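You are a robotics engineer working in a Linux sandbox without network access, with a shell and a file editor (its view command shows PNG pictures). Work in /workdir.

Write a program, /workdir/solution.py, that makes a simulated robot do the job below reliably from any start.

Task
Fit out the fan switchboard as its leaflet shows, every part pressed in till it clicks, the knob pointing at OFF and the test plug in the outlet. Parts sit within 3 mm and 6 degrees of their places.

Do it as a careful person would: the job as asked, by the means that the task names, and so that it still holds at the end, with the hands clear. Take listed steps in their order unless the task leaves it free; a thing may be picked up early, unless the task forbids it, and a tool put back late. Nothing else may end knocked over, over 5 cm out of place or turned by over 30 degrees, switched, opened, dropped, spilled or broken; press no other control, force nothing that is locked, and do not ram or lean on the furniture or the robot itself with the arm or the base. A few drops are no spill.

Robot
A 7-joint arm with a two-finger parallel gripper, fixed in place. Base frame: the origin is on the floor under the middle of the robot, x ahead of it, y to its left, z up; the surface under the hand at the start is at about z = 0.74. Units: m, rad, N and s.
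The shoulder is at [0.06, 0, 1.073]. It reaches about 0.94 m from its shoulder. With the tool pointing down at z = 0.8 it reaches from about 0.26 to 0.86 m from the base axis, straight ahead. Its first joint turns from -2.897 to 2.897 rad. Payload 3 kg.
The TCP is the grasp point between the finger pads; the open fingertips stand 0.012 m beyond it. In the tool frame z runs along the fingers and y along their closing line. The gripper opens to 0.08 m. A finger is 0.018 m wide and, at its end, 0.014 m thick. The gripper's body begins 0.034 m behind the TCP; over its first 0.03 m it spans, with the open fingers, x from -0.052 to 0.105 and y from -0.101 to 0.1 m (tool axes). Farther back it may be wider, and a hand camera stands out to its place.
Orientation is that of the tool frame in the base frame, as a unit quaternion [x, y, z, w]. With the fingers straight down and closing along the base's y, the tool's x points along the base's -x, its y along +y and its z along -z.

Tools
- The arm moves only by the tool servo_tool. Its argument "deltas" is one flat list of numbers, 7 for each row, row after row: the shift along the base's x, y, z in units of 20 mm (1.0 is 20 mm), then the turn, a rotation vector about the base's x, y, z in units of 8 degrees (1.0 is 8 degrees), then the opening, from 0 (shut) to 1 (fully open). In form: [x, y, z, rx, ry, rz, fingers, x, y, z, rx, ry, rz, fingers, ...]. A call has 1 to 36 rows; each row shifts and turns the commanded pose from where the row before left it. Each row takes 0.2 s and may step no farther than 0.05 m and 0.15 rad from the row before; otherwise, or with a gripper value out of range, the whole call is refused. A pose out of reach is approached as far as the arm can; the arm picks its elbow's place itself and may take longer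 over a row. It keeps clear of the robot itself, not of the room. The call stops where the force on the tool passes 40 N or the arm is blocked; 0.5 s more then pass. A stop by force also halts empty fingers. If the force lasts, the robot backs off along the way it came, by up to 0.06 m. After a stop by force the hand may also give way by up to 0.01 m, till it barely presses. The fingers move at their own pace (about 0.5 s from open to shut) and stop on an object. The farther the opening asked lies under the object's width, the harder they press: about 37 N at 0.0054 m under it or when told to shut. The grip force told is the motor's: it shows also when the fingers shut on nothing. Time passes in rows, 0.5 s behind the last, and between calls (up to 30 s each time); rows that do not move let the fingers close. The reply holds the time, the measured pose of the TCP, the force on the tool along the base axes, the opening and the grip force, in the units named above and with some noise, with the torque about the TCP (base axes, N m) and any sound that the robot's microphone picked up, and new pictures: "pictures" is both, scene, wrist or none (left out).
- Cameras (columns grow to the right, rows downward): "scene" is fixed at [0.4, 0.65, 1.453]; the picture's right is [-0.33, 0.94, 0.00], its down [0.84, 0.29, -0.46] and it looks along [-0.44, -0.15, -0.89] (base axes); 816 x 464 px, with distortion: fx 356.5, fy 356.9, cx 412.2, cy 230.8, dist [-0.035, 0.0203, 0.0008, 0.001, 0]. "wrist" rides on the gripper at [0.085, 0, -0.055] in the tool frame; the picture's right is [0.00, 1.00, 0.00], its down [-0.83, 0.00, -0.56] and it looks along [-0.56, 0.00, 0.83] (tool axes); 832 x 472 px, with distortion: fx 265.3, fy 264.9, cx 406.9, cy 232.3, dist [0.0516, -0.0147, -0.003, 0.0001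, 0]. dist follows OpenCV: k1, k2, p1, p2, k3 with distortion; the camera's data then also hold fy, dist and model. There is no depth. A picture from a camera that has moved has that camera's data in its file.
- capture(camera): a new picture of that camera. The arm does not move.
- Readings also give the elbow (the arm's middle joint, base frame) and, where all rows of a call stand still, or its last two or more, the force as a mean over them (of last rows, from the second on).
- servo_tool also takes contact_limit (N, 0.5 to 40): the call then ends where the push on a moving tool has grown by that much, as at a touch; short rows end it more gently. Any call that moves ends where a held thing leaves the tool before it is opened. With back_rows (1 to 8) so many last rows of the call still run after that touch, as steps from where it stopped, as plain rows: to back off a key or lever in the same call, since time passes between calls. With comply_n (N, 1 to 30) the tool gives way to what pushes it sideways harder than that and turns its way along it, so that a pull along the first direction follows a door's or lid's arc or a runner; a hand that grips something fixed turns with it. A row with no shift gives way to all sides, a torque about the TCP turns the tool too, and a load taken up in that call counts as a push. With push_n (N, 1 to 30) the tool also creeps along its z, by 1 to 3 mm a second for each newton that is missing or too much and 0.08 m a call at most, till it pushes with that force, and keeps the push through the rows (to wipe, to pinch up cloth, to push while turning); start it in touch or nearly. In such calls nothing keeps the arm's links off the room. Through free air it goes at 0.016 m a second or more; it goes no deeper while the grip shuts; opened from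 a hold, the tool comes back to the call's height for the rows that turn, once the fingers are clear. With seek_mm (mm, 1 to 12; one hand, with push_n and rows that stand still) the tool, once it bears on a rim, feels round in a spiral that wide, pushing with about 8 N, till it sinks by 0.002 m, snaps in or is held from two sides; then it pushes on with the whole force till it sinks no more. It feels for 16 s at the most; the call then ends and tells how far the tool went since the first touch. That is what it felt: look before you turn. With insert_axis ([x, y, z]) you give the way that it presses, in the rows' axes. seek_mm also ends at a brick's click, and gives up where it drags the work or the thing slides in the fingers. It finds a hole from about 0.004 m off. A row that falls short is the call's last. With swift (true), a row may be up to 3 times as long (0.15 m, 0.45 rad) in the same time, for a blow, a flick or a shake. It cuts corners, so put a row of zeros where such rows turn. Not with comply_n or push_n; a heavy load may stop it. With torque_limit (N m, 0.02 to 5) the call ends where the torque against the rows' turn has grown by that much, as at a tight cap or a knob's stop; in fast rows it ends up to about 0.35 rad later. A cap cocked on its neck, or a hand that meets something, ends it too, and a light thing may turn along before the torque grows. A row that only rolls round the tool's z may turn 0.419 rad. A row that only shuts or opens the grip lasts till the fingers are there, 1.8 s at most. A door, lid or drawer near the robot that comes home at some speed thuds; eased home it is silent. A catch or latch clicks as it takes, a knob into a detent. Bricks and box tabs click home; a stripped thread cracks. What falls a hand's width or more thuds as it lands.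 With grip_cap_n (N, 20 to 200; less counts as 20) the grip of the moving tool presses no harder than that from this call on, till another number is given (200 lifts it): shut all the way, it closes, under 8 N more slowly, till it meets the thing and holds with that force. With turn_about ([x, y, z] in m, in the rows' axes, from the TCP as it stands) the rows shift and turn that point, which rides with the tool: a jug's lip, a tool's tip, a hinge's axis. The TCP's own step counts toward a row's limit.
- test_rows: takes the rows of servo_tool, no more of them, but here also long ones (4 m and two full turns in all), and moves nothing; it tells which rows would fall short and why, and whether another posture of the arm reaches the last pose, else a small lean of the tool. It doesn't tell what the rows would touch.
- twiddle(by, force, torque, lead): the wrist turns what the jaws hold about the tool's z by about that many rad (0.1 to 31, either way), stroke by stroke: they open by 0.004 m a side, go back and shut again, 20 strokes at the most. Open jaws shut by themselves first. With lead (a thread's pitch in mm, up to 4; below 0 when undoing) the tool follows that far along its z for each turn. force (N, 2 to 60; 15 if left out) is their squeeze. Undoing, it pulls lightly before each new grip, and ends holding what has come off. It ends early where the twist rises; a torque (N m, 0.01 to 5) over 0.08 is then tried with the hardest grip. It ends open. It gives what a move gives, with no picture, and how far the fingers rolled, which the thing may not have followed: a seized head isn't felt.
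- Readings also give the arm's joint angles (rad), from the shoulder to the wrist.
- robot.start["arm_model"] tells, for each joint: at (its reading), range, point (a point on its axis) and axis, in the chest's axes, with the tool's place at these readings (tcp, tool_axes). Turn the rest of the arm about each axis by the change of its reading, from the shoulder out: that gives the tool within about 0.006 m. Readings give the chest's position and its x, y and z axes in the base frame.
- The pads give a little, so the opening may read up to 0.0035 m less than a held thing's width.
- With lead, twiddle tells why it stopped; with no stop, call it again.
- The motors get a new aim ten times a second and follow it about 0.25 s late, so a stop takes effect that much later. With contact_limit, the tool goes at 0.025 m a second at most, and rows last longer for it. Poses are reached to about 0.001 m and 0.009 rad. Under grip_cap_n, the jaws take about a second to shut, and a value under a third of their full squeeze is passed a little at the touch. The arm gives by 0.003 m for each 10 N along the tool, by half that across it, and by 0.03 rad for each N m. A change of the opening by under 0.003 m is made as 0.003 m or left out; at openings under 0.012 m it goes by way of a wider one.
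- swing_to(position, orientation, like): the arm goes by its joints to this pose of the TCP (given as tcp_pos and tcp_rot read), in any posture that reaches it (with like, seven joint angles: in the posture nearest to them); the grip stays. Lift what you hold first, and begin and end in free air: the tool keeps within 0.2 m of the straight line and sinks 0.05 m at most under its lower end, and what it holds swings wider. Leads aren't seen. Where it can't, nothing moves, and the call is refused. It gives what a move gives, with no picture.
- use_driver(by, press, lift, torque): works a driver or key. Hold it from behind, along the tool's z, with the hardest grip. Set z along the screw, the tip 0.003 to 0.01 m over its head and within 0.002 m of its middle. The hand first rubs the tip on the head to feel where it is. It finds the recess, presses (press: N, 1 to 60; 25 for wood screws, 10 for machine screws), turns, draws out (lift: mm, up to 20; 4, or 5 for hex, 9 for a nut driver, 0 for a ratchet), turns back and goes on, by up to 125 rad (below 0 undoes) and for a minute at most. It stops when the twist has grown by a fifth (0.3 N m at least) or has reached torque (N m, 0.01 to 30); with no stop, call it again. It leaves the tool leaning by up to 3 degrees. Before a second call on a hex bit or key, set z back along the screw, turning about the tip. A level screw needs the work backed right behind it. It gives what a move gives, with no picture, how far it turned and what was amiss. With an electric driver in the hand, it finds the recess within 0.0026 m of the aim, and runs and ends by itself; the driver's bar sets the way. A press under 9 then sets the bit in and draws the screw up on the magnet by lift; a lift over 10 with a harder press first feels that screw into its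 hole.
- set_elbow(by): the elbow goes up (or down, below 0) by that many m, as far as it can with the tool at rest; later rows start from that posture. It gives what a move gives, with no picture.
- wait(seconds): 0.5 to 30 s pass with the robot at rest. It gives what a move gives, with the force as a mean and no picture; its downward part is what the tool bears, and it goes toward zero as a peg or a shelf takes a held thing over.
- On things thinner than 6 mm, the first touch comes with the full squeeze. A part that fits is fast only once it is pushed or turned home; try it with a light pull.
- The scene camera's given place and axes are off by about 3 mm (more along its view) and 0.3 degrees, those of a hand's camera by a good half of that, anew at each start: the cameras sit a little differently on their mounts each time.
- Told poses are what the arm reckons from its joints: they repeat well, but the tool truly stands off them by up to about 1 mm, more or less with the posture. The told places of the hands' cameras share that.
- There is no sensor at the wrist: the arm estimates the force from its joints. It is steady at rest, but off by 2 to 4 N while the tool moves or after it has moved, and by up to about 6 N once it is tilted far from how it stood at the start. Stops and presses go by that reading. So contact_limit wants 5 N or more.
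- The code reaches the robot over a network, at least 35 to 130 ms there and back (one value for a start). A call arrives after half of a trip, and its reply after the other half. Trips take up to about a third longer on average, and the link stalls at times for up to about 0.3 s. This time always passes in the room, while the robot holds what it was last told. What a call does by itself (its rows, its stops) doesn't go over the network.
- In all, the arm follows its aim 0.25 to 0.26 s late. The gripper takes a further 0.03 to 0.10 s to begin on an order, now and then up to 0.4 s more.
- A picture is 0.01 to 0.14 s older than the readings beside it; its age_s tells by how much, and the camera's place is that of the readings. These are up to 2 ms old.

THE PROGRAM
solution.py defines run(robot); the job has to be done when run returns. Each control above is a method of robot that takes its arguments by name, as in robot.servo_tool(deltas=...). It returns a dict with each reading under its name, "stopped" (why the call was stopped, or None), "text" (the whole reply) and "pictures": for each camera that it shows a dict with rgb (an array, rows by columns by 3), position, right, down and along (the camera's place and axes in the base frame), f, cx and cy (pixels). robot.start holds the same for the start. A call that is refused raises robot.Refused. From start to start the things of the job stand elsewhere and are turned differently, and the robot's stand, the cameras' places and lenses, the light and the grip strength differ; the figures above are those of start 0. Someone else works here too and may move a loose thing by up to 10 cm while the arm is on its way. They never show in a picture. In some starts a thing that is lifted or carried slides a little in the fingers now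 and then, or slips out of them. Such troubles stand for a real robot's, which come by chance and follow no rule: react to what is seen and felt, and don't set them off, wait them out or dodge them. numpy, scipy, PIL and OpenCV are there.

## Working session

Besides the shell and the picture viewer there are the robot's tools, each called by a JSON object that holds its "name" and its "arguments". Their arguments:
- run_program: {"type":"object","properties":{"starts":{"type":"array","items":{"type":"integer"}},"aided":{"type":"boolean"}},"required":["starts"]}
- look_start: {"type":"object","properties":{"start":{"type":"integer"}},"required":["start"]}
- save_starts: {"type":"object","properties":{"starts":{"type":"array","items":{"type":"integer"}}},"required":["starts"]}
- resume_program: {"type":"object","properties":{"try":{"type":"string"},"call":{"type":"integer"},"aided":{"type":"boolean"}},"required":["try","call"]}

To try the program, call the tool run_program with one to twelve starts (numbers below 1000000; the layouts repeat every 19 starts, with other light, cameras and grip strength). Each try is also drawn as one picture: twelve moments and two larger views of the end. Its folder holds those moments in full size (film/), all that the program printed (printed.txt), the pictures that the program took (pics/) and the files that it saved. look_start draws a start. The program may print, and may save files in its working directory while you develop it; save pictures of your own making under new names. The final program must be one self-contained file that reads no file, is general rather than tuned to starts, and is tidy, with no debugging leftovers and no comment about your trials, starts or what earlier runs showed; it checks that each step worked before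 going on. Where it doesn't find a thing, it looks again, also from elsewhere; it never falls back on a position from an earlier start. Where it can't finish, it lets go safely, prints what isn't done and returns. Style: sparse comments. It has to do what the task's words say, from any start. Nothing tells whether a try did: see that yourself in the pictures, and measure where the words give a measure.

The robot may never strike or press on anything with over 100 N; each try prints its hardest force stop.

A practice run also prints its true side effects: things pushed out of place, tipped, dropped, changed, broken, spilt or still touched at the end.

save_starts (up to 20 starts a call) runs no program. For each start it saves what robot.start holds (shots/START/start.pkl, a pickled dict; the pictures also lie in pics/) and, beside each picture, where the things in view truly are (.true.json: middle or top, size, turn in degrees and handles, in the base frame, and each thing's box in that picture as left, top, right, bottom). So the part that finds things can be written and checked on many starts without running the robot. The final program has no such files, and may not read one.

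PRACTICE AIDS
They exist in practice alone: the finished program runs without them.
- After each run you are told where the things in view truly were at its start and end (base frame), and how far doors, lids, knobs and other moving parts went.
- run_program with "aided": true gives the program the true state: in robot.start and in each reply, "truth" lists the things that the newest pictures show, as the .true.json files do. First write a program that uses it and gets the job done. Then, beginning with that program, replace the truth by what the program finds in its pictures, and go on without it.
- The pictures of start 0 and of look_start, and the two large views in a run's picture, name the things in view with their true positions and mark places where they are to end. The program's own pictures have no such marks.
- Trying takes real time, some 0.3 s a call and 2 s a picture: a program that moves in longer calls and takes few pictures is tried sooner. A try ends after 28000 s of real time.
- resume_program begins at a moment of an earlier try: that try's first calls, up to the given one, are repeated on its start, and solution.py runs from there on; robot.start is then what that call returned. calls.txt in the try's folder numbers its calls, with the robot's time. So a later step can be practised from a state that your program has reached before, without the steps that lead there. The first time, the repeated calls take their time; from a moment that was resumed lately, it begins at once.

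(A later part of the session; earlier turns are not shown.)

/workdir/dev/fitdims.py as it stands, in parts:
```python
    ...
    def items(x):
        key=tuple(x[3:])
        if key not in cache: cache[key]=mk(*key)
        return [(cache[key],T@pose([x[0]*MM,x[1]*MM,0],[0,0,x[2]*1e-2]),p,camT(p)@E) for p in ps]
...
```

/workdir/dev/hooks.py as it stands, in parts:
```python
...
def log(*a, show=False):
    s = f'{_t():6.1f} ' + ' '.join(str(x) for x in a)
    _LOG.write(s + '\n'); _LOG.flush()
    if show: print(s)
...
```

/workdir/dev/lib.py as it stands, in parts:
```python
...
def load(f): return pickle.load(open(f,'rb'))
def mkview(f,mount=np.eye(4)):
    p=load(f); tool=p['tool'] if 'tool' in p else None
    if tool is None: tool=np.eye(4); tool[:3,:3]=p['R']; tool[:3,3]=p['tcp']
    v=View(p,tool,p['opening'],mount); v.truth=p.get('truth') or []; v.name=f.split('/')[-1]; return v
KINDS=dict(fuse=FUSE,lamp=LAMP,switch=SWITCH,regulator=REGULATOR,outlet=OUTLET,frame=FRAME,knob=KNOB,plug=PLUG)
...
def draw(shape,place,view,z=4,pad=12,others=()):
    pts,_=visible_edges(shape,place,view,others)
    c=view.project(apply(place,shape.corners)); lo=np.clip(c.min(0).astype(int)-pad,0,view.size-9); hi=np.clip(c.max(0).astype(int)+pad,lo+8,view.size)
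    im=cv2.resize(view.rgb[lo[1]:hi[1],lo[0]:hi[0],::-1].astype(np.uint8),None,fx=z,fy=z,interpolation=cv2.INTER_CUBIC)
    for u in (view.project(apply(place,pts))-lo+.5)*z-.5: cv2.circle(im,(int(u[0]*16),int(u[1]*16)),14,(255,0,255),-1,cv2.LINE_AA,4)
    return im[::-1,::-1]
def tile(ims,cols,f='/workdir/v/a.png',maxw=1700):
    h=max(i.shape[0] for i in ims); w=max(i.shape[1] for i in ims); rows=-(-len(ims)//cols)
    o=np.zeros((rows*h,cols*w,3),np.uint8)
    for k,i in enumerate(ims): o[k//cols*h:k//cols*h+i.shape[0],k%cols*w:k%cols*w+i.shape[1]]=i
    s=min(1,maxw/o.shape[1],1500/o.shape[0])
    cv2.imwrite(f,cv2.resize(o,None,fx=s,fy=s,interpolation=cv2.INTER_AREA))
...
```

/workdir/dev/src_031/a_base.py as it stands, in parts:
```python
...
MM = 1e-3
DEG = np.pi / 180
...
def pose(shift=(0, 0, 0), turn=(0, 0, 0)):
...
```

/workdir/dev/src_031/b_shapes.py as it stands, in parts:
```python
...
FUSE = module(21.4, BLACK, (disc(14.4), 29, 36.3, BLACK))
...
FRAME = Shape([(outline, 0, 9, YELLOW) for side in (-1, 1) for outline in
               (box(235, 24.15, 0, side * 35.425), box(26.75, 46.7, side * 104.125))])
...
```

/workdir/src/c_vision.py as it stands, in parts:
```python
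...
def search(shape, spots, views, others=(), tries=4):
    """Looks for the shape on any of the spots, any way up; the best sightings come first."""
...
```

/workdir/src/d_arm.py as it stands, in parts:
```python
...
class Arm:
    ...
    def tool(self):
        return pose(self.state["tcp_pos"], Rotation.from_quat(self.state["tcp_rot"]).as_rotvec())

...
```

View /workdir/runs/032_start38/film.png

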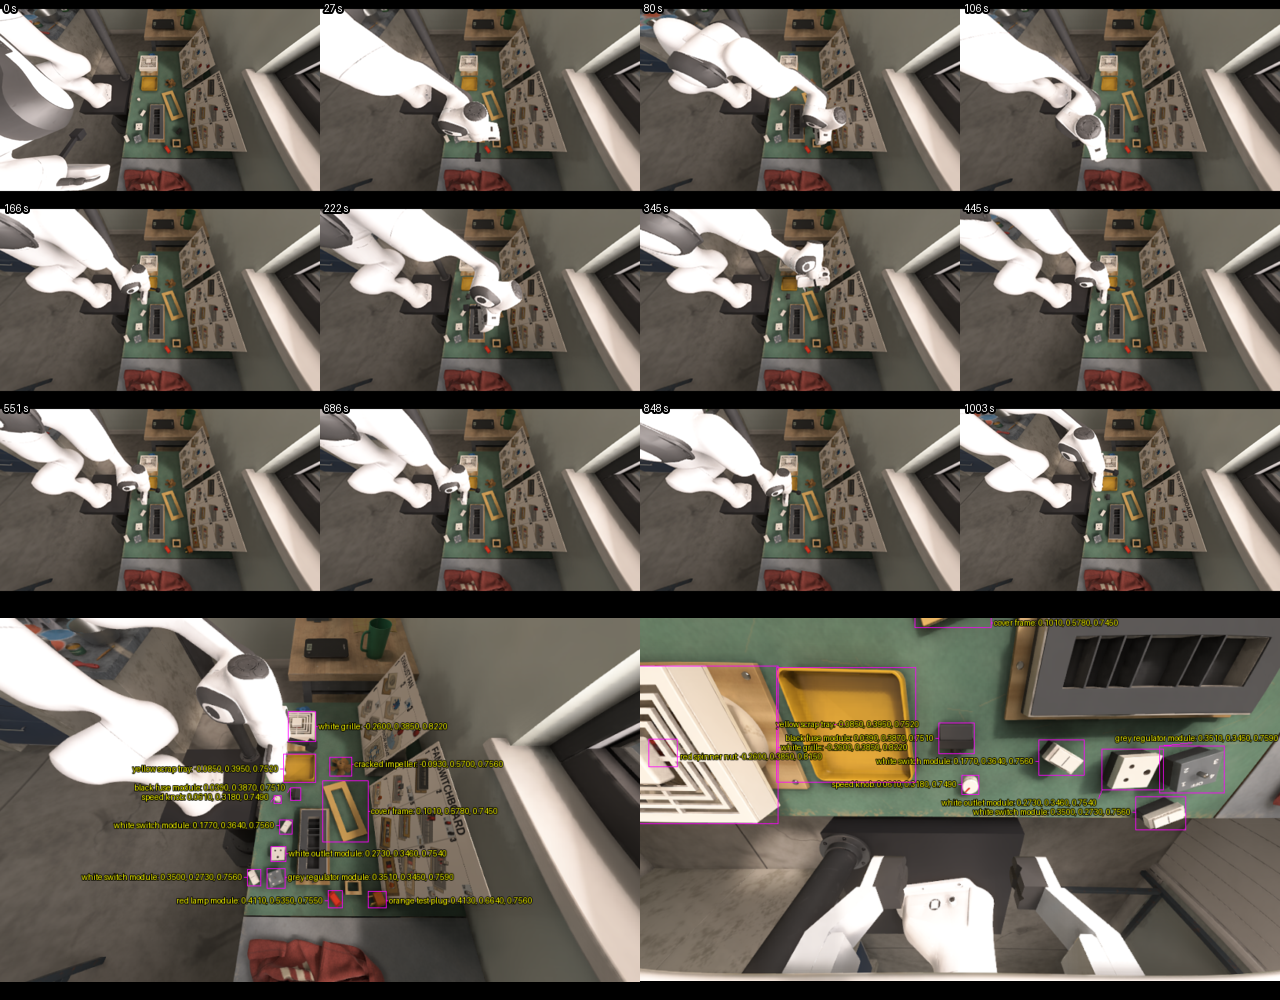

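```bash
cd /workdir && grep -E ' plan | track |TROUBLE|   fuse |UNTWIST|no reach' runs/032_start38/log.txt | cut -c1-170 | sed -n 13,75p; cat dev/crop.py; cat dev/lib.py
```

```text
 167.2   track [-200.6  -59.4   -3.5   69.2   69.6  -69.8] moved [-0.6  0.1 -1.4  0.2  0.   0.1] e0.83 c0.71 m0.00
 171.8  plan fuse grip [  11.3    0.   -31.5   90.     0.  -155.9] gap 58 rest [ 52.  116.  -39.5  -0.    0.  -90. ] 9.3s
 189.8   track [-200.7  -58.4  -36.2   62.2   65.   -71.9] moved [ 7.1 -1.6 -3.3 -1.8 -7.5 -0.5] e0.50 c0.71 m0.00
 189.8  plan fuse grip [  11.3    0.   -31.5   90.     0.  -155.9] gap 58 rest [ 52.  116.  -39.5  -0.    0.  -90. ] 8.3s
 200.9   track [-200.3  -50.2  -43.    66.8   59.4  -75.1] moved [ 5.7  0.7 -8.9  6.3 -1.1  1.9] e0.41 c0.75 m0.00
 200.9 TROUBLE the hand finds no way to take the fuse
 211.3 UNTWIST [-0.187, 0.916, 1.428, 2.808, -1.932, 0.728, 1.271]
 245.9    fuse [-200.2  -59.5  -30.4   66.2   65.9  -72.2]
 245.9  plan fuse grip [  11.3    0.   -31.5   90.     0.  -155.9] gap 58 rest [ 52.  116.  -39.5   0.   -0.  -90. ] 8.6s
 283.2   track [-200.2  -57.4  -30.4   65.8   66.3  -71.4] moved [-0.2  0.  -2.1 -0.8  0.2  0.1] e0.57 c0.57 m0.00
 284.3 TROUBLE the fingers met something on the way to the fuse
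 315.4    fuse [-200.   -59.5  -30.5   66.1  -66.4   70.9]
 315.4  plan fuse grip [  11.3    0.   -31.5   90.     0.  -155.9] gap 58 rest [ 52.  116.  -39.5   0.   -0.  -90. ] 9.1s
 353.2   track [-200.1  -58.2  -31.4   66.4   66.4  -71.2] moved [ 0.8 -0.1 -1.3 -0.2  0.1  0. ] e0.66 c0.56 m0.00
 354.2 TROUBLE the fingers met something on the way to the fuse
 355.2 UNTWIST [-1.089, -0.082, 2.77, 3.014, 0.066, -0.391, 0.061]
 355.2    no reach [-193.2  -17.6  271.  -121.2  133.    -0.1]
 388.6    fuse [-200.1  -59.4  -30.3   65.7  -65.7   71.1]
 388.6  plan fuse grip [  8.   0. -25.   0. -90.   0.] gap 58 rest [-196.   -61.8  -28.7   69.3   69.3  -69.3] 8.3s
 423.9   track [-200.4  -60.6  -31.3   66.3   65.7  -72.2] moved [ 1.1 -0.3  1.1  0.5  0.1 -0. ] e0.87 c0.70 m0.00
 432.1   track [-196.7  -62.    -3.6   69.2   69.   -69.3] moved [ 0.2 -0.2  0.3 -0.  -0.2  0. ] e0.74 c0.67 m0.00
 436.3  plan fuse grip [  8.   0. -25.   0. -90.   0.] gap 58 rest [-196.   -61.8  -28.7   69.3   69.3  -69.3] 8.4s
 447.0   track [-196.5  -59.6  -30.5   69.1   68.6  -69.8] moved [ 1.3 -0.5 -1.6  0.3 -0.4 -0.1] e0.75 c0.73 m0.00
 455.0   track [-197.1  -61.2   -3.5   66.6   66.2  -71.1] moved [-0.3 -0.2  0.1  0.1 -3.7 -0.1] e0.81 c0.74 m0.00
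 459.7  plan fuse grip [  8.   0. -25.   0. -90.   0.] gap 58 rest [-196.   -61.8  -28.7   69.3   69.3  -69.3] 9.2s
 471.2   track [-195.3  -59.6  -30.9   68.4   68.4  -70.9] moved [ 3.   0.1 -2.3  0.9 -1.5 -0.6] e0.78 c0.75 m0.00
 479.4   track [-196.   -61.2   -2.9   69.5   68.8  -69. ] moved [-0.5 -0.6  0.  -0.1 -0.4 -0.1] e0.86 c0.71 m0.00
 484.0  plan fuse grip [  8.   0. -25.   0. -90.   0.] gap 58 rest [-196.   -61.8  -28.7   69.3   69.3  -69.3] 9.4s
 495.9   track [-196.1  -60.8  -30.2   68.    69.4  -68.8] moved [ 1.4  0.6 -1.8 -1.2 -0.4 -0. ] e0.72 c0.73 m0.00
 503.9   track [-196.7  -61.5   -3.8   69.1   69.3  -69.2] moved [ 0.3 -0.3 -0.2 -0.  -0.3 -0.1] e0.83 c0.73 m0.00
 508.4  plan fuse grip [  8.   0. -25.   0. -90.   0.] gap 58 rest [-196.   -61.8  -28.7   69.3   69.3  -69.3] 9.0s
 519.8   track [-195.7  -60.7  -30.6   69.1   68.8  -69.7] moved [ 1.5 -0.2 -1.3  0.4 -0.4 -0.1] e0.70 c0.74 m0.00
 527.8   track [-196.3  -62.    -2.9   67.4   68.2  -70.8] moved [-0.3 -0.2  0.3 -0.  -2.2 -0.7] e0.81 c0.74 m0.00
 532.1  plan fuse grip [  8.   0. -25.   0. -90.   0.] gap 58 rest [-196.   -61.8  -28.7   69.3   69.3  -69.3] 8.0s
 542.4   track [-195.3  -60.2  -30.2   68.2   69.4  -69.1] moved [ 1.7  0.1 -1.4 -0.6 -0.4 -0. ] e0.74 c0.74 m0.00
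 550.5   track [-197.   -61.1   -4.3   68.    68.1  -69.8] moved [ 0.2 -0.6 -0.1 -0.1 -1.6  0.1] e0.88 c0.73 m0.00
 554.7  plan fuse grip [  8.   0. -25.   0. -90.   0.] gap 58 rest [-196.   -61.8  -28.7   69.3   69.3  -69.3] 7.0s
 564.2   track [-196.3  -61.3  -31.6   65.7   66.1  -71.8] moved [ 3.3  0.1 -0.6  0.3 -4.8 -0.6] e0.84 c0.75 m0.00
 572.1   track [-196.4  -62.9   -3.3   69.5   68.7  -69.2] moved [-0.5 -0.3  0.3 -0.2 -0.1 -0.1] e0.75 c0.68 m0.00
 576.2  plan fuse grip [  8.   0. -25.   0. -90.   0.] gap 58 rest [-196.   -61.8  -28.7   69.3   69.3  -69.3] 6.0s
 584.8   track [-196.6  -58.7  -31.8   66.3   65.8  -71.9] moved [ 3.4 -0.8 -2.1  0.8 -4.6 -0.6] e0.85 c0.74 m0.00
 592.8   track [-196.4  -62.8   -3.3   69.9   68.6  -69.1] moved [ 0.  -0.3  1.3  0.   0.   0. ] e0.82 c0.66 m0.00
 597.5  plan fuse grip [  8.   0. -25.   0. -90.   0.] gap 58 rest [-196.   -61.8  -28.7   69.3   69.3  -69.3] 7.9s
 607.9   track [-195.5  -59.4  -31.7   66.2   66.   -72.2] moved [ 3.   0.4 -2.   0.8 -5.  -0.2] e0.86 c0.74 m0.00
 615.8   track [-195.9  -62.6   -2.6   69.9   68.9  -69.3] moved [-0.6 -0.4  1.  -0.1  0.1 -0.1] e0.83 c0.66 m0.00
 620.0  plan fuse grip [  8.   0. -25.   0. -90.   0.] gap 58 rest [-196.   -61.8  -28.7   69.3   69.3  -69.3] 7.0s
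 629.6   track [-197.   -59.   -29.5   68.2   70.3  -68.3] moved [ 0.9 -0.6 -2.4 -1.3 -0.  -0. ] e0.68 c0.74 m0.00
 637.6   track [-195.9  -61.2   -4.1   68.    67.4  -70.3] moved [ 0.7 -0.3  0.   0.4 -2.4 -0.2] e0.95 c0.74 m0.00
 641.9  plan fuse grip [  8.   0. -25.   0. -90.   0.] gap 58 rest [-196.   -61.8  -28.7   69.3   69.3  -69.3] 9.2s
 653.6   track [-196.5  -60.9  -30.6   68.4   69.3  -69.4] moved [ 1.1 -0.6 -0.7 -0.7 -0.4 -0.2] e0.72 c0.74 m0.00
 661.6   track [-196.3  -61.6   -2.7   68.1   68.2  -70.5] moved [-0.5 -0.1  0.3  0.  -1.6 -0.5] e0.81 c0.74 m0.00
 665.9  plan fuse grip [  8.   0. -25.   0. -90.   0.] gap 58 rest [-196.   -61.8  -28.7   69.3   69.3  -69.3] 9.5s
 677.8   track [-196.4  -61.3  -31.5   66.2   66.5  -71.7] moved [ 1.9 -0.6 -1.  -0.1 -4.1 -0.6] e0.91 c0.74 m0.00
 685.9   track [-195.7  -61.3   -2.5   69.9   69.2  -69.1] moved [-1.4 -0.1  0.   0.1  0.3  0.1] e0.80 c0.64 m0.00
 690.4  plan fuse grip [  8.   0. -25.   0. -90.   0.] gap 58 rest [-196.   -61.8  -28.7   69.3   69.3  -69.3] 9.7s
 702.4   track [-196.3  -60.7  -31.2   68.2   68.   -70.9] moved [ 2.5 -0.  -1.3  0.8 -1.7 -0.8] e0.84 c0.75 m0.00
 710.5   track [-196.9  -61.6   -2.7   69.    68.7  -68.5] moved [-1.1 -0.7 -0.2 -0.1 -0.2 -0.1] e0.71 c0.72 m0.00
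 714.8  plan fuse grip [  8.   0. -25.   0. -90.   0.] gap 58 rest [-196.   -61.8  -28.7   69.3   69.3  -69.3] 8.4s
 725.6   track [-194.7  -61.4  -30.    68.9   69.2  -69.6] moved [ 1.1  0.7 -1.1 -0.1 -0.4 -0.1] e0.75 c0.73 m0.00
 733.6   track [-196.5  -62.5   -4.2   66.7   67.2  -70. ] moved [ 0.4 -0.7  0.4 -0.6 -3.2 -0.1] e0.82 c0.72 m0.00
 738.2  plan fuse grip [  8.   0. -25.   0. -90.   0.] gap 58 rest [-196.   -61.8  -28.7   69.3   69.3  -69.3] 9.6s
 750.3   track [-195.7  -59.4  -31.2   67.9   67.7  -71.3] moved [ 2.6  0.6 -2.   0.7 -2.1 -0.4] e0.76 c0.75 m0.00
 758.4   track [-196.6  -61.2   -3.4   68.8   68.7  -68.9] moved [-0.5 -0.6  0.1 -0.1 -0.3 -0.1] e0.72 c0.73 m0.00
# usage: crop.py RUN namepart v1 v2 ... : crops round the true place of that thing
exec(open('/workdir/dev/lib.py').read())
ims=[]
for spec in sys.argv[1:]:
    run,name,vs=spec.split(':'); R=glob.glob('/workdir/runs/'+run)[0]+'/'
    for n in map(int,vs.split(',')):
        p=load(R+f'v{n:03d}.pkl'); v=mkview(R+f'v{n:03d}.pkl',p['mount'])
        ts=[t for t in v.truth if name in t['name']]
        if not ts: print(n,'not in view'); continue
        for t in ts:
            c=np.array(t['centre']); print(run,n,t['name'],(apply(inv(p['board']),c)*1000).round(1),{k:t[k] for k in t if k not in('name','centre','box')})
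            u=v.project(c).astype(int); r=int(265*0.06/norm(c-v.eye))
            im=cv2.getRectSubPix(v.rgb.astype(np.uint8),(2*r,2*r),tuple(map(float,u)))[::-1,::-1,::-1]
            ims.append(cv2.resize(im,(300,300),interpolation=cv2.INTER_CUBIC))
tile(ims,min(len(ims),5),maxw=1500)
import glob,pickle,time,sys
for _f in sorted(glob.glob('/workdir/src/[a-z]_*.py')): exec(compile(open(_f).read(),_f,'exec'))
np.set_printoptions(precision=2,suppress=True,linewidth=170)
def load(f): return pickle.load(open(f,'rb'))
def mkview(f,mount=np.eye(4)):
    p=load(f); tool=p['tool'] if 'tool' in p else None
    if tool is None: tool=np.eye(4); tool[:3,:3]=p['R']; tool[:3,3]=p['tcp']
    v=View(p,tool,p['opening'],mount); v.truth=p.get('truth') or []; v.name=f.split('/')[-1]; return v
KINDS=dict(fuse=FUSE,lamp=LAMP,switch=SWITCH,regulator=REGULATOR,outlet=OUTLET,frame=FRAME,knob=KNOB,plug=PLUG)
def truths(views):
    out=[]
    for v in views:
        for t in v.truth:
            k=[k for k in KINDS if k in t['name'] and 'leaflet' not in t['name']]
            if k and not any(o[0]==k[0] and norm(np.array(o[1]['centre'])-t['centre'])<.005 for o in out): out.append((k[0],t))
    return out
def draw(shape,place,view,z=4,pad=12,others=()):
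    pts,_=visible_edges(shape,place,view,others)
    c=view.project(apply(place,shape.corners)); lo=np.clip(c.min(0).astype(int)-pad,0,view.size-9); hi=np.clip(c.max(0).astype(int)+pad,lo+8,view.size)
    im=cv2.resize(view.rgb[lo[1]:hi[1],lo[0]:hi[0],::-1].astype(np.uint8),None,fx=z,fy=z,interpolation=cv2.INTER_CUBIC)
    for u in (view.project(apply(place,pts))-lo+.5)*z-.5: cv2.circle(im,(int(u[0]*16),int(u[1]*16)),14,(255,0,255),-1,cv2.LINE_AA,4)
    return im[::-1,::-1]
def tile(ims,cols,f='/workdir/v/a.png',maxw=1700):
    h=max(i.shape[0] for i in ims); w=max(i.shape[1] for i in ims); rows=-(-len(ims)//cols)
    o=np.zeros((rows*h,cols*w,3),np.uint8)
    for k,i in enumerate(ims): o[k//cols*h:k//cols*h+i.shape[0],k%cols*w:k%cols*w+i.shape[1]]=i
    s=min(1,maxw/o.shape[1],1500/o.shape[0])
    cv2.imwrite(f,cv2.resize(o,None,fx=s,fy=s,interpolation=cv2.INTER_AREA))
def err(a,b):
    d=inv(b)@a; return np.r_[d[:3,3]/MM,Rotation.from_matrix(d[:3,:3]).as_rotvec()/DEG]
```

```bash
cd /workdir && awk '$1>=245 && $1<=390' runs/032_start38/log.txt | cut -c1-250 | grep -v ' view ' | grep -vE "pictures|^ *[0-9.]+    (lamp|first|second|regul|outlet|cover|knob|test)" | sed -n '1,14p;22,40p'; cat > /tmp/v.py <<'EOF'
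exec(open('/workdir/dev/lib.py').read())
R='/workdir/runs/032_start38/'
ims=[]
for n,pl in ((9,[65.9,148.5,-40.9,-0.2,0.5,47.8]),(10,[53.2,121.3,-20.9,-1.9,-2.9,-90.]),(11,[48.8,131.2,-43.6,-3.2,-5.9,-95.]),(22,[-200.7,-58.4,-36.2,62.2,65.,-71.9]),(23,[-200.3,-50.2,-43.,66.8,59.4,-75.1])):
    p=load(R+f'v{n:03d}.pkl'); v=mkview(R+f'v{n:03d}.pkl',p['mount'])
    place=p['board']@pose(np.array(pl[:3])*MM,np.array(pl[3:])*DEG)
    im=draw(FUSE,place,v,z=3,pad=25); ims.append(cv2.resize(im,None,fx=400/max(im.shape),fy=400/max(im.shape)))
    if n==10:
        place=v.tool@inv(p['held'][1]); im=draw(FUSE,place,v,z=3,pad=25); ims.append(cv2.resize(im,None,fx=400/max(im.shape),fy=400/max(im.shape)))
tile(ims,3)
EOF
OMP_NUM_THREADS=1 python3 /tmp/v.py
```

```text
 245.9  board [234.6 465.7 778.5] mount [-2.3 -0.5 -0.   0.3 -0.2 -0.2]
 245.9    fuse [-200.2  -59.5  -30.4   66.2   65.9  -72.2]
 245.9 advance fuse (call 104)
 245.9 take fuse (call 104)
 245.9  plan fuse grip [  11.3    0.   -31.5   90.     0.  -155.9] gap 58 rest [ 52.  116.  -39.5   0.   -0.  -90. ] 8.6s
 282.2    #106 n20  [-201.7  -90.2   29.  -112.4  113.5   25.1] miss [-0.1  1.2 -0.7  0.3 -0.1 -0.2] F [-1.4, 0.2, -0.5] op 57.9 q [-0.2  0.  -0.6  0.1] 
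 283.2   track [-200.2  -57.4  -30.4   65.8   66.3  -71.4] moved [-0.2  0.  -2.1 -0.8  0.2  0.1] e0.57 c0.57 m0.00
 284.3    #108 n4 {'contact_limit': 8} [-201.1  -89.3   25.4 -112.7  113.8   24.7] miss [-17.    1.  -38.6   0.7   0.6   0.5] F [-0.1, 0.1, -0.7] op 57.9 q [-0.1  0.  -0.6  0.1] 
 284.3 TROUBLE the fingers met something on the way to the fuse
 284.3 free_hand (call 108)
 285.4    #109 n2  [-200.4  -89.2   70.9 -112.7  113.8   25. ] miss [-0.3 -0.6 -0.4 -0.2 -0.2  0. ] F [-0.2, -0.5, -0.6] op 57.9 q [-0.2  0.1 -0.4  0. ] 
 285.4 advance fuse (call 109)
 285.4 survey (call 109)
 289.4    #111 n11  [  18.4   -9.2  132.5  116.2 -104.3   31.8] miss [-0.3  1.4  0.3 -0.2  0.1 -0.1] F [0.3, -1.6, -0.9] op 80.0 q [ 0.5 -0.4  1.3 -0.2] 
 315.4    fuse [-200.   -59.5  -30.5   66.1  -66.4   70.9]
 315.4 advance fuse (call 130)
 315.4 take fuse (call 130)
 315.4  plan fuse grip [  11.3    0.   -31.5   90.     0.  -155.9] gap 58 rest [ 52.  116.  -39.5   0.   -0.  -90. ] 9.1s
 352.0    #132 n20  [-199.5  -89.9   29.6 -112.4  113.5   25.3] miss [-1.  -0.6 -1.4  0.2  0.4  0.2] F [-0.1, 0.8, -0.5] op 57.9 q [ 2.9 -0.1 -0.6  0.2] 
 353.2   track [-200.1  -58.2  -31.4   66.4   66.4  -71.2] moved [ 0.8 -0.1 -1.3 -0.2  0.1  0. ] e0.66 c0.56 m0.00
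 354.2    #134 n4 {'contact_limit': 8} [-200.1  -89.7   29.4 -112.5  113.6   25.3] miss [-20.1  -0.  -42.9   0.3   0.6   0.5] F [-0.5, -0.2, -0.4] op 57.9 q [ 2.9 -0.1 -0.6  0.2] 
 354.2 TROUBLE the fingers met something on the way to the fuse
 354.2 free_hand (call 134)
 355.2    #135 n2  [-199.7  -89.8   74.6 -112.6  113.6   25.3] miss [-0.  -0.5 -0.2 -0.   0.  -0.1] F [-0.3, 0.2, -1.4] op 57.9 q [ 2.8  0.1 -0.4  0.1] 
 355.2 advance fuse (call 135)
 355.2 UNTWIST [-1.089, -0.082, 2.77, 3.014, 0.066, -0.391, 0.061]
 355.2    no reach [-193.2  -17.6  271.  -121.2  133.    -0.1]
 357.2    #137 n6  [-195.4  -41.9  194.3 -101.4  102.1   38.3] miss [ 0.1  0.1  0.   0.1 -0.2  0.2] F [-0.7, 0.9, 0.0] op 57.9 q [ 2.5  0.8 -0.5 -0.6] 
 362.1   now [1.482, -0.276, 0.126, 2.426, 0.038, 0.99, 0.105] None
 362.1 survey (call 138)
 365.2    #140 n11  [   4.9    4.   142.2  103.9 -115.7   27.7] miss [-0.3 -0.   0.1 -0.   0.1  0.1] F [1.2, -0.4, 0.9] op 80.0 q [-0.1 -0.1  1.3 -0.2] 
 369.3    #143 n12  [-130.7  -21.   116.9   48.3 -164.6    3.5] miss [-0.7 -0.1 -0.  -0.2  0.   0.1] F [0.5, 0.8, -0.3] op 80.0 q [0.  0.2 0.7 0.7] 
 372.5    #146 n7  [-104.  -112.5  111.1   93.3 -145.7    6.1] miss [ 0.  -0.5 -0.2 -0.3 -0.1  0. ] F [0.4, 0.5, -0.5] op 80.0 q [0.  0.1 0.7 0.2] 
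```

View /workdir/v/a.png

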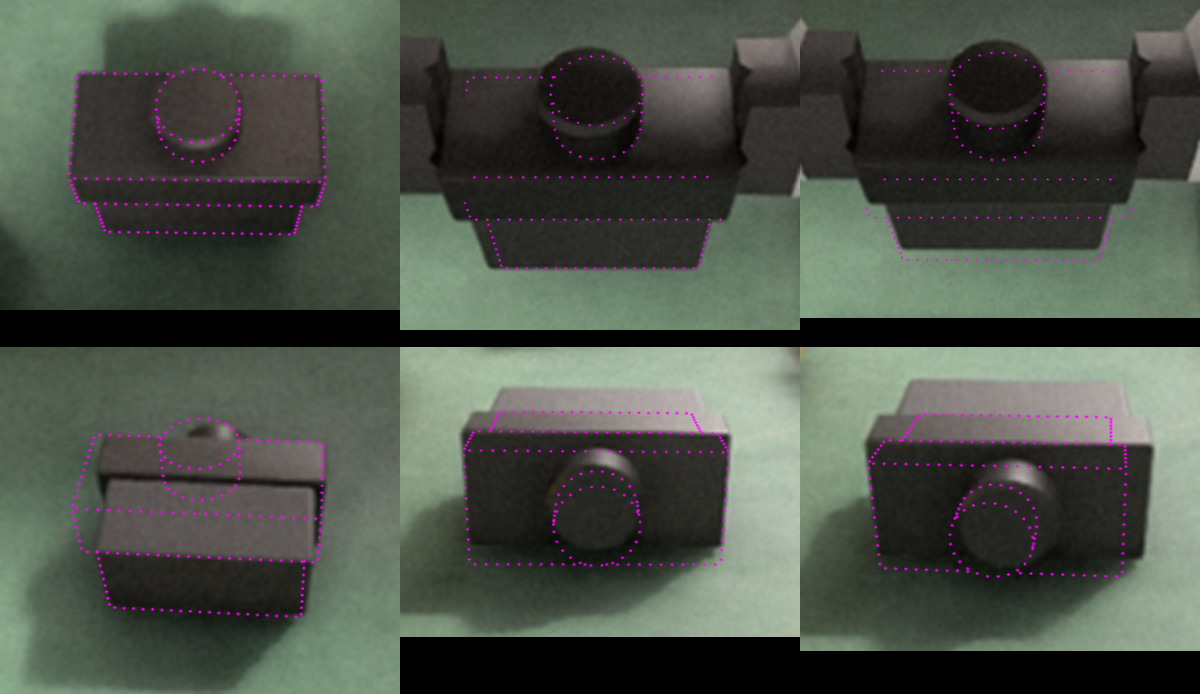

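```bash
cd /workdir && sed -n 106,110p runs/032_start38/calls.txt | cut -c1-300; python3 - <<'EOF'
import pickle
s=pickle.load(open('/workdir/shots/0/start.pkl','rb'))
am=s['arm_model']
print(am)
EOF
ls runs | sed 's/_start.*//' | uniq -c | tr '\n' ' '; du -sh runs; df -h /workdir | tail -1
```

```text
106 282.2 s servo_tool
107 283.2 s servo_tool
108 284.3 s servo_tool
109 285.4 s servo_tool
110 285.5 s test_rows
{'at': [0.76882, -0.24609, 0.93375, 2.28202, 0.23265, 1.01997, 1.56469], 'range': [[-2.86234, 2.86234], [-1.72788, 1.72788], [-2.86234, 2.86234], [0.10472, 3.03687], [-2.86234, 2.86234], [-0.57596, 3.12414], [-3.64774, 2.07694]], 'point': [[0.06, 0.0, 0.0], [0.06, 0.0, 0.0], [0.0047, -0.0535, 0.3065], [-0.0072, 0.0272, 0.3184], [-0.024, 0.3966, 0.1859], [-0.024, 0.3966, 0.1859], [-0.0236, 0.4846, 0.0789]], 'axis': [[0.0, 0.0, 1.0], [-0.6953, 0.7187, 0.0], [-0.1751, -0.1694, 0.9699], [-0.9739, -0.1146, -0.1958], [0.005, 0.8522, -0.5233], [-1.0, 0.0062, 0.0006], [-0.0006, 0.0002, -1.0]], 'slides': [False, False, False, False, False, False, False], 'tcp': [-0.0236, 0.4846, -0.0211], 'tool_axes': [[-1.0, 0.0001, 0.0006], [0.0001, 1.0, 0.0002], [-0.0006, 0.0002, -1.0]]}
      1 002       1 003       1 004       1 005       1 006       1 007       1 008       2 009       9 010       9 011       1 012       1 013       1 014       1 015       1 016       2 017       4 018       6 019       7 020       1 021       8 022       8 023       4 024      12 025       4 026       1 027       1 028       1 029       1 030       4 031       6 032 8.2G	runs
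/dev/vda        252G  9.7G   72G  12% /
```

```bash
cd /workdir && awk '$1>=330' runs/032_start39/log.txt | grep -E ' plan | track |TROUBLE|   test plug |UNTWIST|no reach|heard|stopped' | cut -c1-220; echo; awk '$1>=165 && $1<=180' runs/032_start40/log.txt | cut -c1-250;  awk '$1>=345 && $1<=390' runs/032_start40/log.txt | grep -E ' plan | track |TROUBLE|   knob ' | cut -c1-200
```

```text
 331.7   track [ 0.2  0.8  2.5 -0.3  0.2  0.1] moved [ 0.2  0.8  0.5 -0.3  0.2  0.1] e0.90 c0.38 m0.00
 337.2    #176 n1 {'contact_limit': 8} [  0.4  -0.2  26.7 179.9  -0.1   0.1] miss [ 0.4  0.2 -5.7 -0.1  0.   0.1] F [-2.3, 0.4, -0.5] op 59.9 q [ 0.4 -0.4  0.3 -1. ] ['stopped in row 1: the force on the tool changed by a
 340.4    #180 n1  [  0.3  -0.5  25.4 179.8   0.1  -0.2] miss [ 0.1  0.5 -1.6 -0.   0.  -0. ] F [-10.2, 5.3, 26.7] op 59.8 q [ 0.4 -0.4  0.3 -1. ] ['heard: snap']
 343.6   track [-0.1 -0.   0.9  1.3  0.2 -0.1] moved [-0.1 -0.   0.9  1.3  0.2 -0.1] e0.83 c0.93 m0.00
 343.6  plan knob grip [   0.    0.  -22.   -0.   -0. -130.] gap 37 rest None 0.1s
 349.4   track [-109.9  -90.1  -37.9    1.6    0.8  -68.7] moved [-0.6  0.2  1.5  1.2  2.9 -1.5] e0.79 c0.53 m0.30
 358.7   track [-2.3  0.9 40.7  0.2 -0.4 -0.6] moved [-1.3  0.3 -0.6  0.  -0.   0. ] e0.80 c0.67 m0.00
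 367.8    #193 n2 {'push_n': 26, 'seek_mm': 3, 'insert_axis': [0, 0, -1]} [   0.7    0.3   34.4 -163.1   75.9    0.7] miss [-0.5  0.1 13.5  0.2 -0.8 -0.2] F [-0.6, 1.2, 1.5] op 22.9 q [ 0.3 -0.3  0.3 -0.2] ['the tool wen
 371.2   track [ 0.3 -0.  12.3  0.3  0.2  0.3] moved [ 0.3 -0.   1.3  0.3  0.2  0.3] e0.78 c0.76 m0.84
 371.2  plan test plug grip [ -0.   -9.2 -32.9  11.8  11.8 -89.4] gap 51 rest [-119.9 -119.9  -40.4    0.     0.    90. ] 5.2s
 381.8   track [184.3 124.1 -39.9   0.8   0.4 131.3] moved [-0.3 -0.   0.3 -0.1  0.1 -0.6] e0.97 c0.78 m0.89
 385.0    #200 n4 {'contact_limit': 8} [ 191.3  130.7   -5.2 -162.5  -61.1  -20.7] miss [ 0.5 -0.5 -1.9 -0.   0.1  0.1] F [-1.0, -1.8, 2.5] op 50.9 q [ 0.1 -0.9  0.3 -1.6] ['stopped in row 4: the force on the tool change
 392.8   track [-120.7 -121.1  -18.1   -0.1    0.4   90.2] moved [-1.   0.6 -3.  -0.   0.   0.1] e0.83 c0.69 m0.00
 395.0    #205 n1 {'contact_limit': 6} [-109.4 -118.8   -3.1  178.1    0.1   23. ] miss [ 1.  -0.2 -1.3 -0.4 -0.3 -0.3] F [-0.4, 0.9, 1.8] op 36.7 q [ 0.4 -0.8  0.5 -0.2] ['stopped in row 1: the force on the tool changed
 397.8  plan test plug grip [   0.    0.  -33.   -0.   -0. -180.] gap 53 rest None 0.1s
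 402.8   track [-119.2 -120.1  -37.8   -0.     0.7   90.3] moved [-0.1 -0.2  1.1  0.2  0.   0.1] e0.89 c0.75 m0.88
 414.7   track [66.4  1.  29.5  0.3  0.   0.1] moved [ 0.4 -0.4 -4.4 -0.  -0.  -0. ] e0.24 c0.38 m0.00
 414.7 TROUBLE the test plug cannot be made out in the fingers
 420.2    #218 n1 {'contact_limit': 6} [-117.4 -122.6   10.1  127.3  126.7   -0.5] miss [ -2.8   1.4 -14.8  -0.3  -0.1   0.5] F [-0.4, 0.6, 2.3] op 38.9 q [ 0.7 -0.9  0.3 -1.8] ['stopped in row 1: the force on the tool c
 454.9   track [  66.7    1.9    1.4    0.4    0.6 -104.6] moved [  -0.8    1.9    7.4    0.4    0.6 -104.6] e0.18 c0.00 m0.20
 454.9    test plug [-106.8 -110.   -23.7   53.1  -83.5   71.6]
 454.9 UNTWIST [-2.388, -0.845, 2.073, 1.876, 0.503, 1.009, -1.431]
 470.6  plan test plug grip [ -3.   0. -30.   0.  90.   0.] gap 53 rest [-189.    -7.   -20.5  -46.7  -80.9  -46.7] 6.2s
 481.5   track [-107.2 -109.5  -24.9   53.   -83.2   71.9] moved [-1.   0.7 -0.4  0.2  0.3  0.1] e0.82 c0.76 m0.84
 495.7   track [-189.4   -9.3    4.7  -46.5  -80.6  -47.2] moved [ 1.1 -0.3 -2.2 -0.1  0.  14.1] e0.79 c0.78 m0.00
 500.0  plan test plug grip [  -6.4   -0.   -36.4  -68.9   -0.  -166.3] gap 53 rest [ -60.  -120.   -40.5   -0.    -0.  -150. ] 6.1s
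 514.4   track [-189.5   -4.4  -21.2  -51.9  -76.5  -47.9] moved [-1.4  0.8  2.5 -4.9  1.3  3.6] e0.68 c0.81 m0.00
 514.4  plan test plug grip [ -2.6   0.  -31.5   0.   60.    0. ] gap 53 rest [ -60.  -120.   -40.5    0.    -0.  -120. ] 5.8s
 527.9   track [-189.3   -5.1  -24.8  -58.9  -71.9  -39.1] moved [-3.5  0.1 -0.7  0.  -1.6 10.6] e0.91 c0.88 m0.88
 527.9  plan test plug grip [ -7.8   0.  -34.5   0.   60.    0. ] gap 53 rest [-200.    12.   -40.5    0.     0.   120. ] 5.8s
 536.4   track [-189.    -5.2  -24.6  -59.   -71.8  -39.2] moved [ 0.2  0.2 -0.3 -0.2 -0.   0. ] e0.91 c0.87 m0.88
 550.2   track [-202.2   18.7  -12.7    8.1   -7.2  119.8] moved [ 0.8  1.1  0.3  0.   0.  13.9] e0.72 c0.85 m0.00
 554.8  plan test plug grip [   0.    0.  -39.   -0.   -0. -180.] gap 53 rest None 0.1s
 563.9   track [-200.4   18.1  -40.1   -0.3    0.4  118.5] moved [ 0.4 -1.7 -0.4  2.4  9.  -1.3] e0.91 c0.52 m0.88
 563.9  plan test plug grip [   0.    0.  -33.   -0.   -0. -180.] gap 53 rest None 0.1s
 566.8   track [-200.6   17.8  -40.4   -0.1    0.4  118.3] moved [-0.2  0.3 -0.3  0.1 -0.1 -0.2] e0.88 c0.75 m0.88
 578.0   track [66.5 -1.5 30.1 -0.2 -0.  -0.3] moved [-0.7 -1.  -0.8  0.   0.   0.1] e0.65 c0.70 m0.00
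 584.2    #286 n2 {'push_n': 26, 'seek_mm': 3, 'insert_axis': [0, 0, -1]} [ 66.7   1.6  26.3 179.8   0.   -0.5] miss [-1.3 -0.9 20.7 -0.4 -0.3  0.2] F [0.5, -0.1, 2.0] op 39.4 q [ 0.5 -0.5  0.3 -1.1] ['the tool went sinc
 587.6   track [66.7  0.4 -7.2 -0.5  0.3  0.2] moved [-0.8  0.4 -1.2 -0.5  0.3  0.2] e0.83 c0.65 m0.89

 167.0    #79 n10  [169.7 -97.3  37.5 156.1 -88.4   1.4] miss [-0.3 -0.   0.  -0.1  0.2  0.1] F [0.0, -0.8, 1.6] op 58.1 q [-0.3  0.1  0.3 -0.5] 
 168.0    #80 n2 {'pictures': 'wrist'} [169.9 -97.   37.8 156.2 -88.4   1.1] miss [-0.2 -0.3 -0.3 -0.  -0.2 -0. ] F [0.0, -0.6, 1.4] op 58.1 q [-0.3  0.1  0.3 -0.5] 
 168.0   view 21
 168.0   track [169.8 -96.8 -41.4  -0.5   0.2 -59. ] moved [-1.   0.6 -0.9 -0.   0.8 -0. ] e0.72 c0.79 m0.67
 171.1    #81 n4 {'contact_limit': 8} [ 170.4  -96.9   -8.  -156.4   88.7   -0.1] miss [ 0.4 -0.2 -0.4  0.2 -0.1  0.1] F [0.8, -0.1, 1.1] op 58.1 q [-0.1  0.4  0.1 -0.7] 
 172.5    #82 n1  [ 170.6  -96.8   -8.5 -156.4   88.7   -0.3] miss [ 0.  -0.2  0.5  0.1  0.1 -0. ] F [0.8, 0.1, 0.3] op 44.3 q [-0.1  0.4  0.1 -0.7] 
 173.9    #83 n4  [ 170.5  -96.9   36.5 -156.5   88.8   -0.2] miss [-0.1  0.1 -0.  -0.2  0.  -0. ] F [1.0, 0.1, -1.5] op 44.3 q [-0.3  0.2  0.2 -0.6] 
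 173.9 insert regulator (call 83)
 175.4    #84 n12  [ 115.4  -65.2   64.5 -169.1   60.9    0.1] miss [115.4  64.9 -12.   -0.2   0.1  39.6] F [0.9, -1.1, 0.3] op 0.0 q [-0.3  0.1  0.4 -0.7] ['stopped in row 5: the held thing left the tool; the commande']
 175.4 TROUBLE the arm was stopped on its way
 175.4 free_hand (call 84)
 175.4 advance regulator (call 84)
 175.4 survey (call 84)
 179.3    #86 n16  [ -13.5   13.3  145.4  100.3 -118.7   26.3] miss [-0.6  0.9  0.4  0.1 -0.2 -0.2] F [0.1, 0.4, 1.6] op 79.9 q [-0.3  0.3  1.4  0.3] 
 348.3   track [-0.5 -0.2 -0.1  0.9  0.3 -0.3] moved [-0.5 -0.2 -0.1  0.9  0.3 -0.3] e0.86 c0.93 m0.00
 348.3  plan knob grip [  0.   0. -18.   0.   0. 170.] gap 37 rest None 0.1s
 352.5   track [-209.3   33.1  -39.4    3.1   -0.8  124.6] moved [ -0.1  -0.3   0.   -0.    0.  122. ] e0.00 c0.00 m0.34
 352.5 TROUBLE the knob is not where it was
 383.3    knob [-303.7   28.5  -39.6    0.2    4.3  -13.6]
 383.3  plan knob grip [  0.   0. -22.   0.   0. 130.] gap 31 rest None 0.2s
```

```bash
cd /workdir && cat > dev/gather.py <<'EOF'
# index of saved views: which hold a part, which were tracked on the mat
import glob,pickle,re,numpy as np
held=[];hover=[]
for d in sorted(glob.glob('/workdir/runs/0[2-9]*')):
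    try: L=open(d+'/log.txt').read().splitlines()
    except: continue
    cur=None;step=None
    for i,l in enumerate(L):
        m=re.match(r'\s*[\d.]+ advance (.*) \(',l)
        if m: cur=m.group(1)
        m=re.match(r'\s*[\d.]+ (take|set_down|line_up|inspect|survey)\b',l)
        if m: step=m.group(1)
        m=re.match(r'\s*[\d.]+   view (\d+)',l)
        if m and i+1<len(L) and ' track ' in L[i+1]:
            f=d+f'/v{int(m.group(1)):03d}.pkl'
            t=re.search(r'track \[(.*?)\] moved \[(.*?)\] e(\S+) c(\S+) m(\S+)',L[i+1])
            rec=(f,cur,np.array(t.group(1).split(),float),np.array(t.group(2).split(),float),float(t.group(3)),float(t.group(4)))
            if step in('set_down','line_up'): held.append(rec+(step,))
            elif step=='take': hover.append(rec)
pickle.dump((held,hover),open('/workdir/dev/tracks.pkl','wb'))
print(len(held),len(hover))
import collections
for name,recs in(('held',held),('hover',hover)):
    by=collections.defaultdict(list)
    for r in recs: by[r[1].split()[-1]].append(r)
    for k,v in by.items():
        e=np.array([r[4] for r in v]); mv=np.array([np.linalg.norm(r[3][:3]) for r in v])
        print(name,k,len(v),'e pct',np.percentile(e,[2,10,50]).round(2),'moved',np.percentile(mv,[50,90,98]).round(1))
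EOF
python3 dev/gather.py
cat > /tmp/v.py <<'EOF'
exec(open('/workdir/dev/lib.py').read())
held,hover=load('/workdir/dev/tracks.pkl')
bad=[r for r in held if r[4]<0.6]
ims=[]
for r in bad[-20:]:
    p=load(r[0]); v=mkview(r[0],p['mount']); shape=KINDS[[k for k in KINDS if k in r[1]][0]]
    print(r[0][14:],r[1],r[3],r[4:])
    if shape is FRAME: continue
    place=p['board']@pose(r[2][:3]*MM,r[2][3:]*DEG)
    im=draw(shape,place,v,z=2,pad=25); ims.append(cv2.resize(im,None,fx=300/max(im.shape),fy=300/max(im.shape)))
tile(ims,5)
EOF
OMP_NUM_THREADS=1 python3 /tmp/v.py
```

```text
433 617
held fuse 79 e pct [0.53 0.58 0.74] moved [1.1 2.2 4.4]
held lamp 46 e pct [0.52 0.59 0.77] moved [1.2 1.8 3.1]
held switch 96 e pct [0.48 0.59 0.71] moved [1.4 3.8 9. ]
held regulator 40 e pct [0.34 0.53 0.62] moved [1.2 3.  5.4]
held outlet 39 e pct [0.52 0.56 0.67] moved [1.3 3.  6.6]
held frame 36 e pct [0.3  0.42 0.74] moved [ 1.6 14.  23.5]
held knob 40 e pct [0.52 0.56 0.7 ] moved [1.2 3.2 6.1]
held plug 57 e pct [0.38 0.52 0.68] moved [1.5 2.7 4.3]
hover fuse 133 e pct [0.18 0.57 0.72] moved [ 1.6  4.1 17.4]
hover lamp 63 e pct [0.43 0.66 0.8 ] moved [1.2 3.  5.9]
hover switch 136 e pct [0.41 0.59 0.73] moved [ 1.1  3.5 10.3]
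hover regulator 52 e pct [0.67 0.72 0.81] moved [1.3 2.1 5.2]
hover outlet 56 e pct [0.51 0.74 0.88] moved [ 0.9  3.  14.7]
hover frame 48 e pct [0.59 0.68 0.82] moved [ 0.9  1.7 12.4]
hover knob 47 e pct [0.03 0.43 0.8 ] moved [0.7 1.7 8.3]
hover plug 82 e pct [0.48 0.67 0.84] moved [0.9 3.2 5.6]
031_start117/v129.pkl cover frame [ 0.9  2.  25.5  0.1 13.8 -1.2] (0.58, 0.69, 'line_up')
031_start119/v058.pkl second switch [ 0.3  1.2 -0.  -0.  -0.1 -0.1] (0.53, 0.9, 'line_up')
031_start119/v080.pkl outlet [ 1.2 -1.1  8.   3.8  1.1  0. ] (0.56, 0.85, 'set_down')
031_start119/v114.pkl cover frame [  1.1  -0.2  10.  -16.1  -0.1   1.5] (0.38, 0.7, 'line_up')
031_start119/v191.pkl test plug [ 0.3 -1.1 -0.1 -1.8 -0.2  0.1] (0.57, 0.55, 'set_down')
031_start119/v201.pkl test plug [  0.5  -0.8  -1.4  -0.9   0.2 -13.5] (0.58, 0.82, 'set_down')
032_start39/v013.pkl lamp [ 0.8 -0.2  0.1 -0.1  0.   0.1] (0.53, 0.85, 'set_down')
032_start39/v025.pkl second switch [-4.3 -1.5 -1.1 -1.3  7.3  2.8] (0.56, 0.91, 'line_up')
032_start39/v032.pkl outlet [-0.6 -1.2 -0.6 -0.1 -0.2  0. ] (0.56, 0.87, 'line_up')
032_start39/v035.pkl cover frame [  0.6  -0.3 -10.9  -0.1  -2.7  -0.3] (0.38, 0.8, 'line_up')
032_start39/v045.pkl test plug [ 0.4 -0.4 -4.4 -0.  -0.  -0. ] (0.24, 0.38, 'line_up')
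032_start40/v030.pkl regulator [-1.1 -0.1 -0.6  0.   0.4  0.2] (0.48, 0.88, 'line_up')
032_start40/v037.pkl cover frame [  1.7   4.4 -16.4  12.2  -2.3   2.3] (0.46, 0.87, 'line_up')
032_start41/v013.pkl lamp [-0.5 -0.8  0.8 -0.   0.  -0. ] (0.4, 0.81, 'line_up')
032_start41/v022.pkl regulator [-0.1 -1.   0.7  0.  -0.4  0.1] (0.58, 0.77, 'line_up')
032_start41/v025.pkl outlet [-1.  -1.2 -0.2 -0.   0.  -0. ] (0.59, 0.88, 'line_up')
032_start41/v032.pkl knob [ 0.2  0.1  1.  -0.  -0.1  0. ] (0.55, 0.44, 'set_down')
032_start41/v034.pkl knob [ 1.3  0.1 -0.3 -0.  -0.   0. ] (0.47, 0.57, 'line_up')
032_start42/v024.pkl regulator [-1.5 -0.6  0.1  0.5  0.5  0. ] (0.59, 0.86, 'line_up')
032_start42/v038.pkl test plug [ 1.4 -0.   0.3 -0.1  0.3 -0. ] (0.37, 0.59, 'set_down')
```

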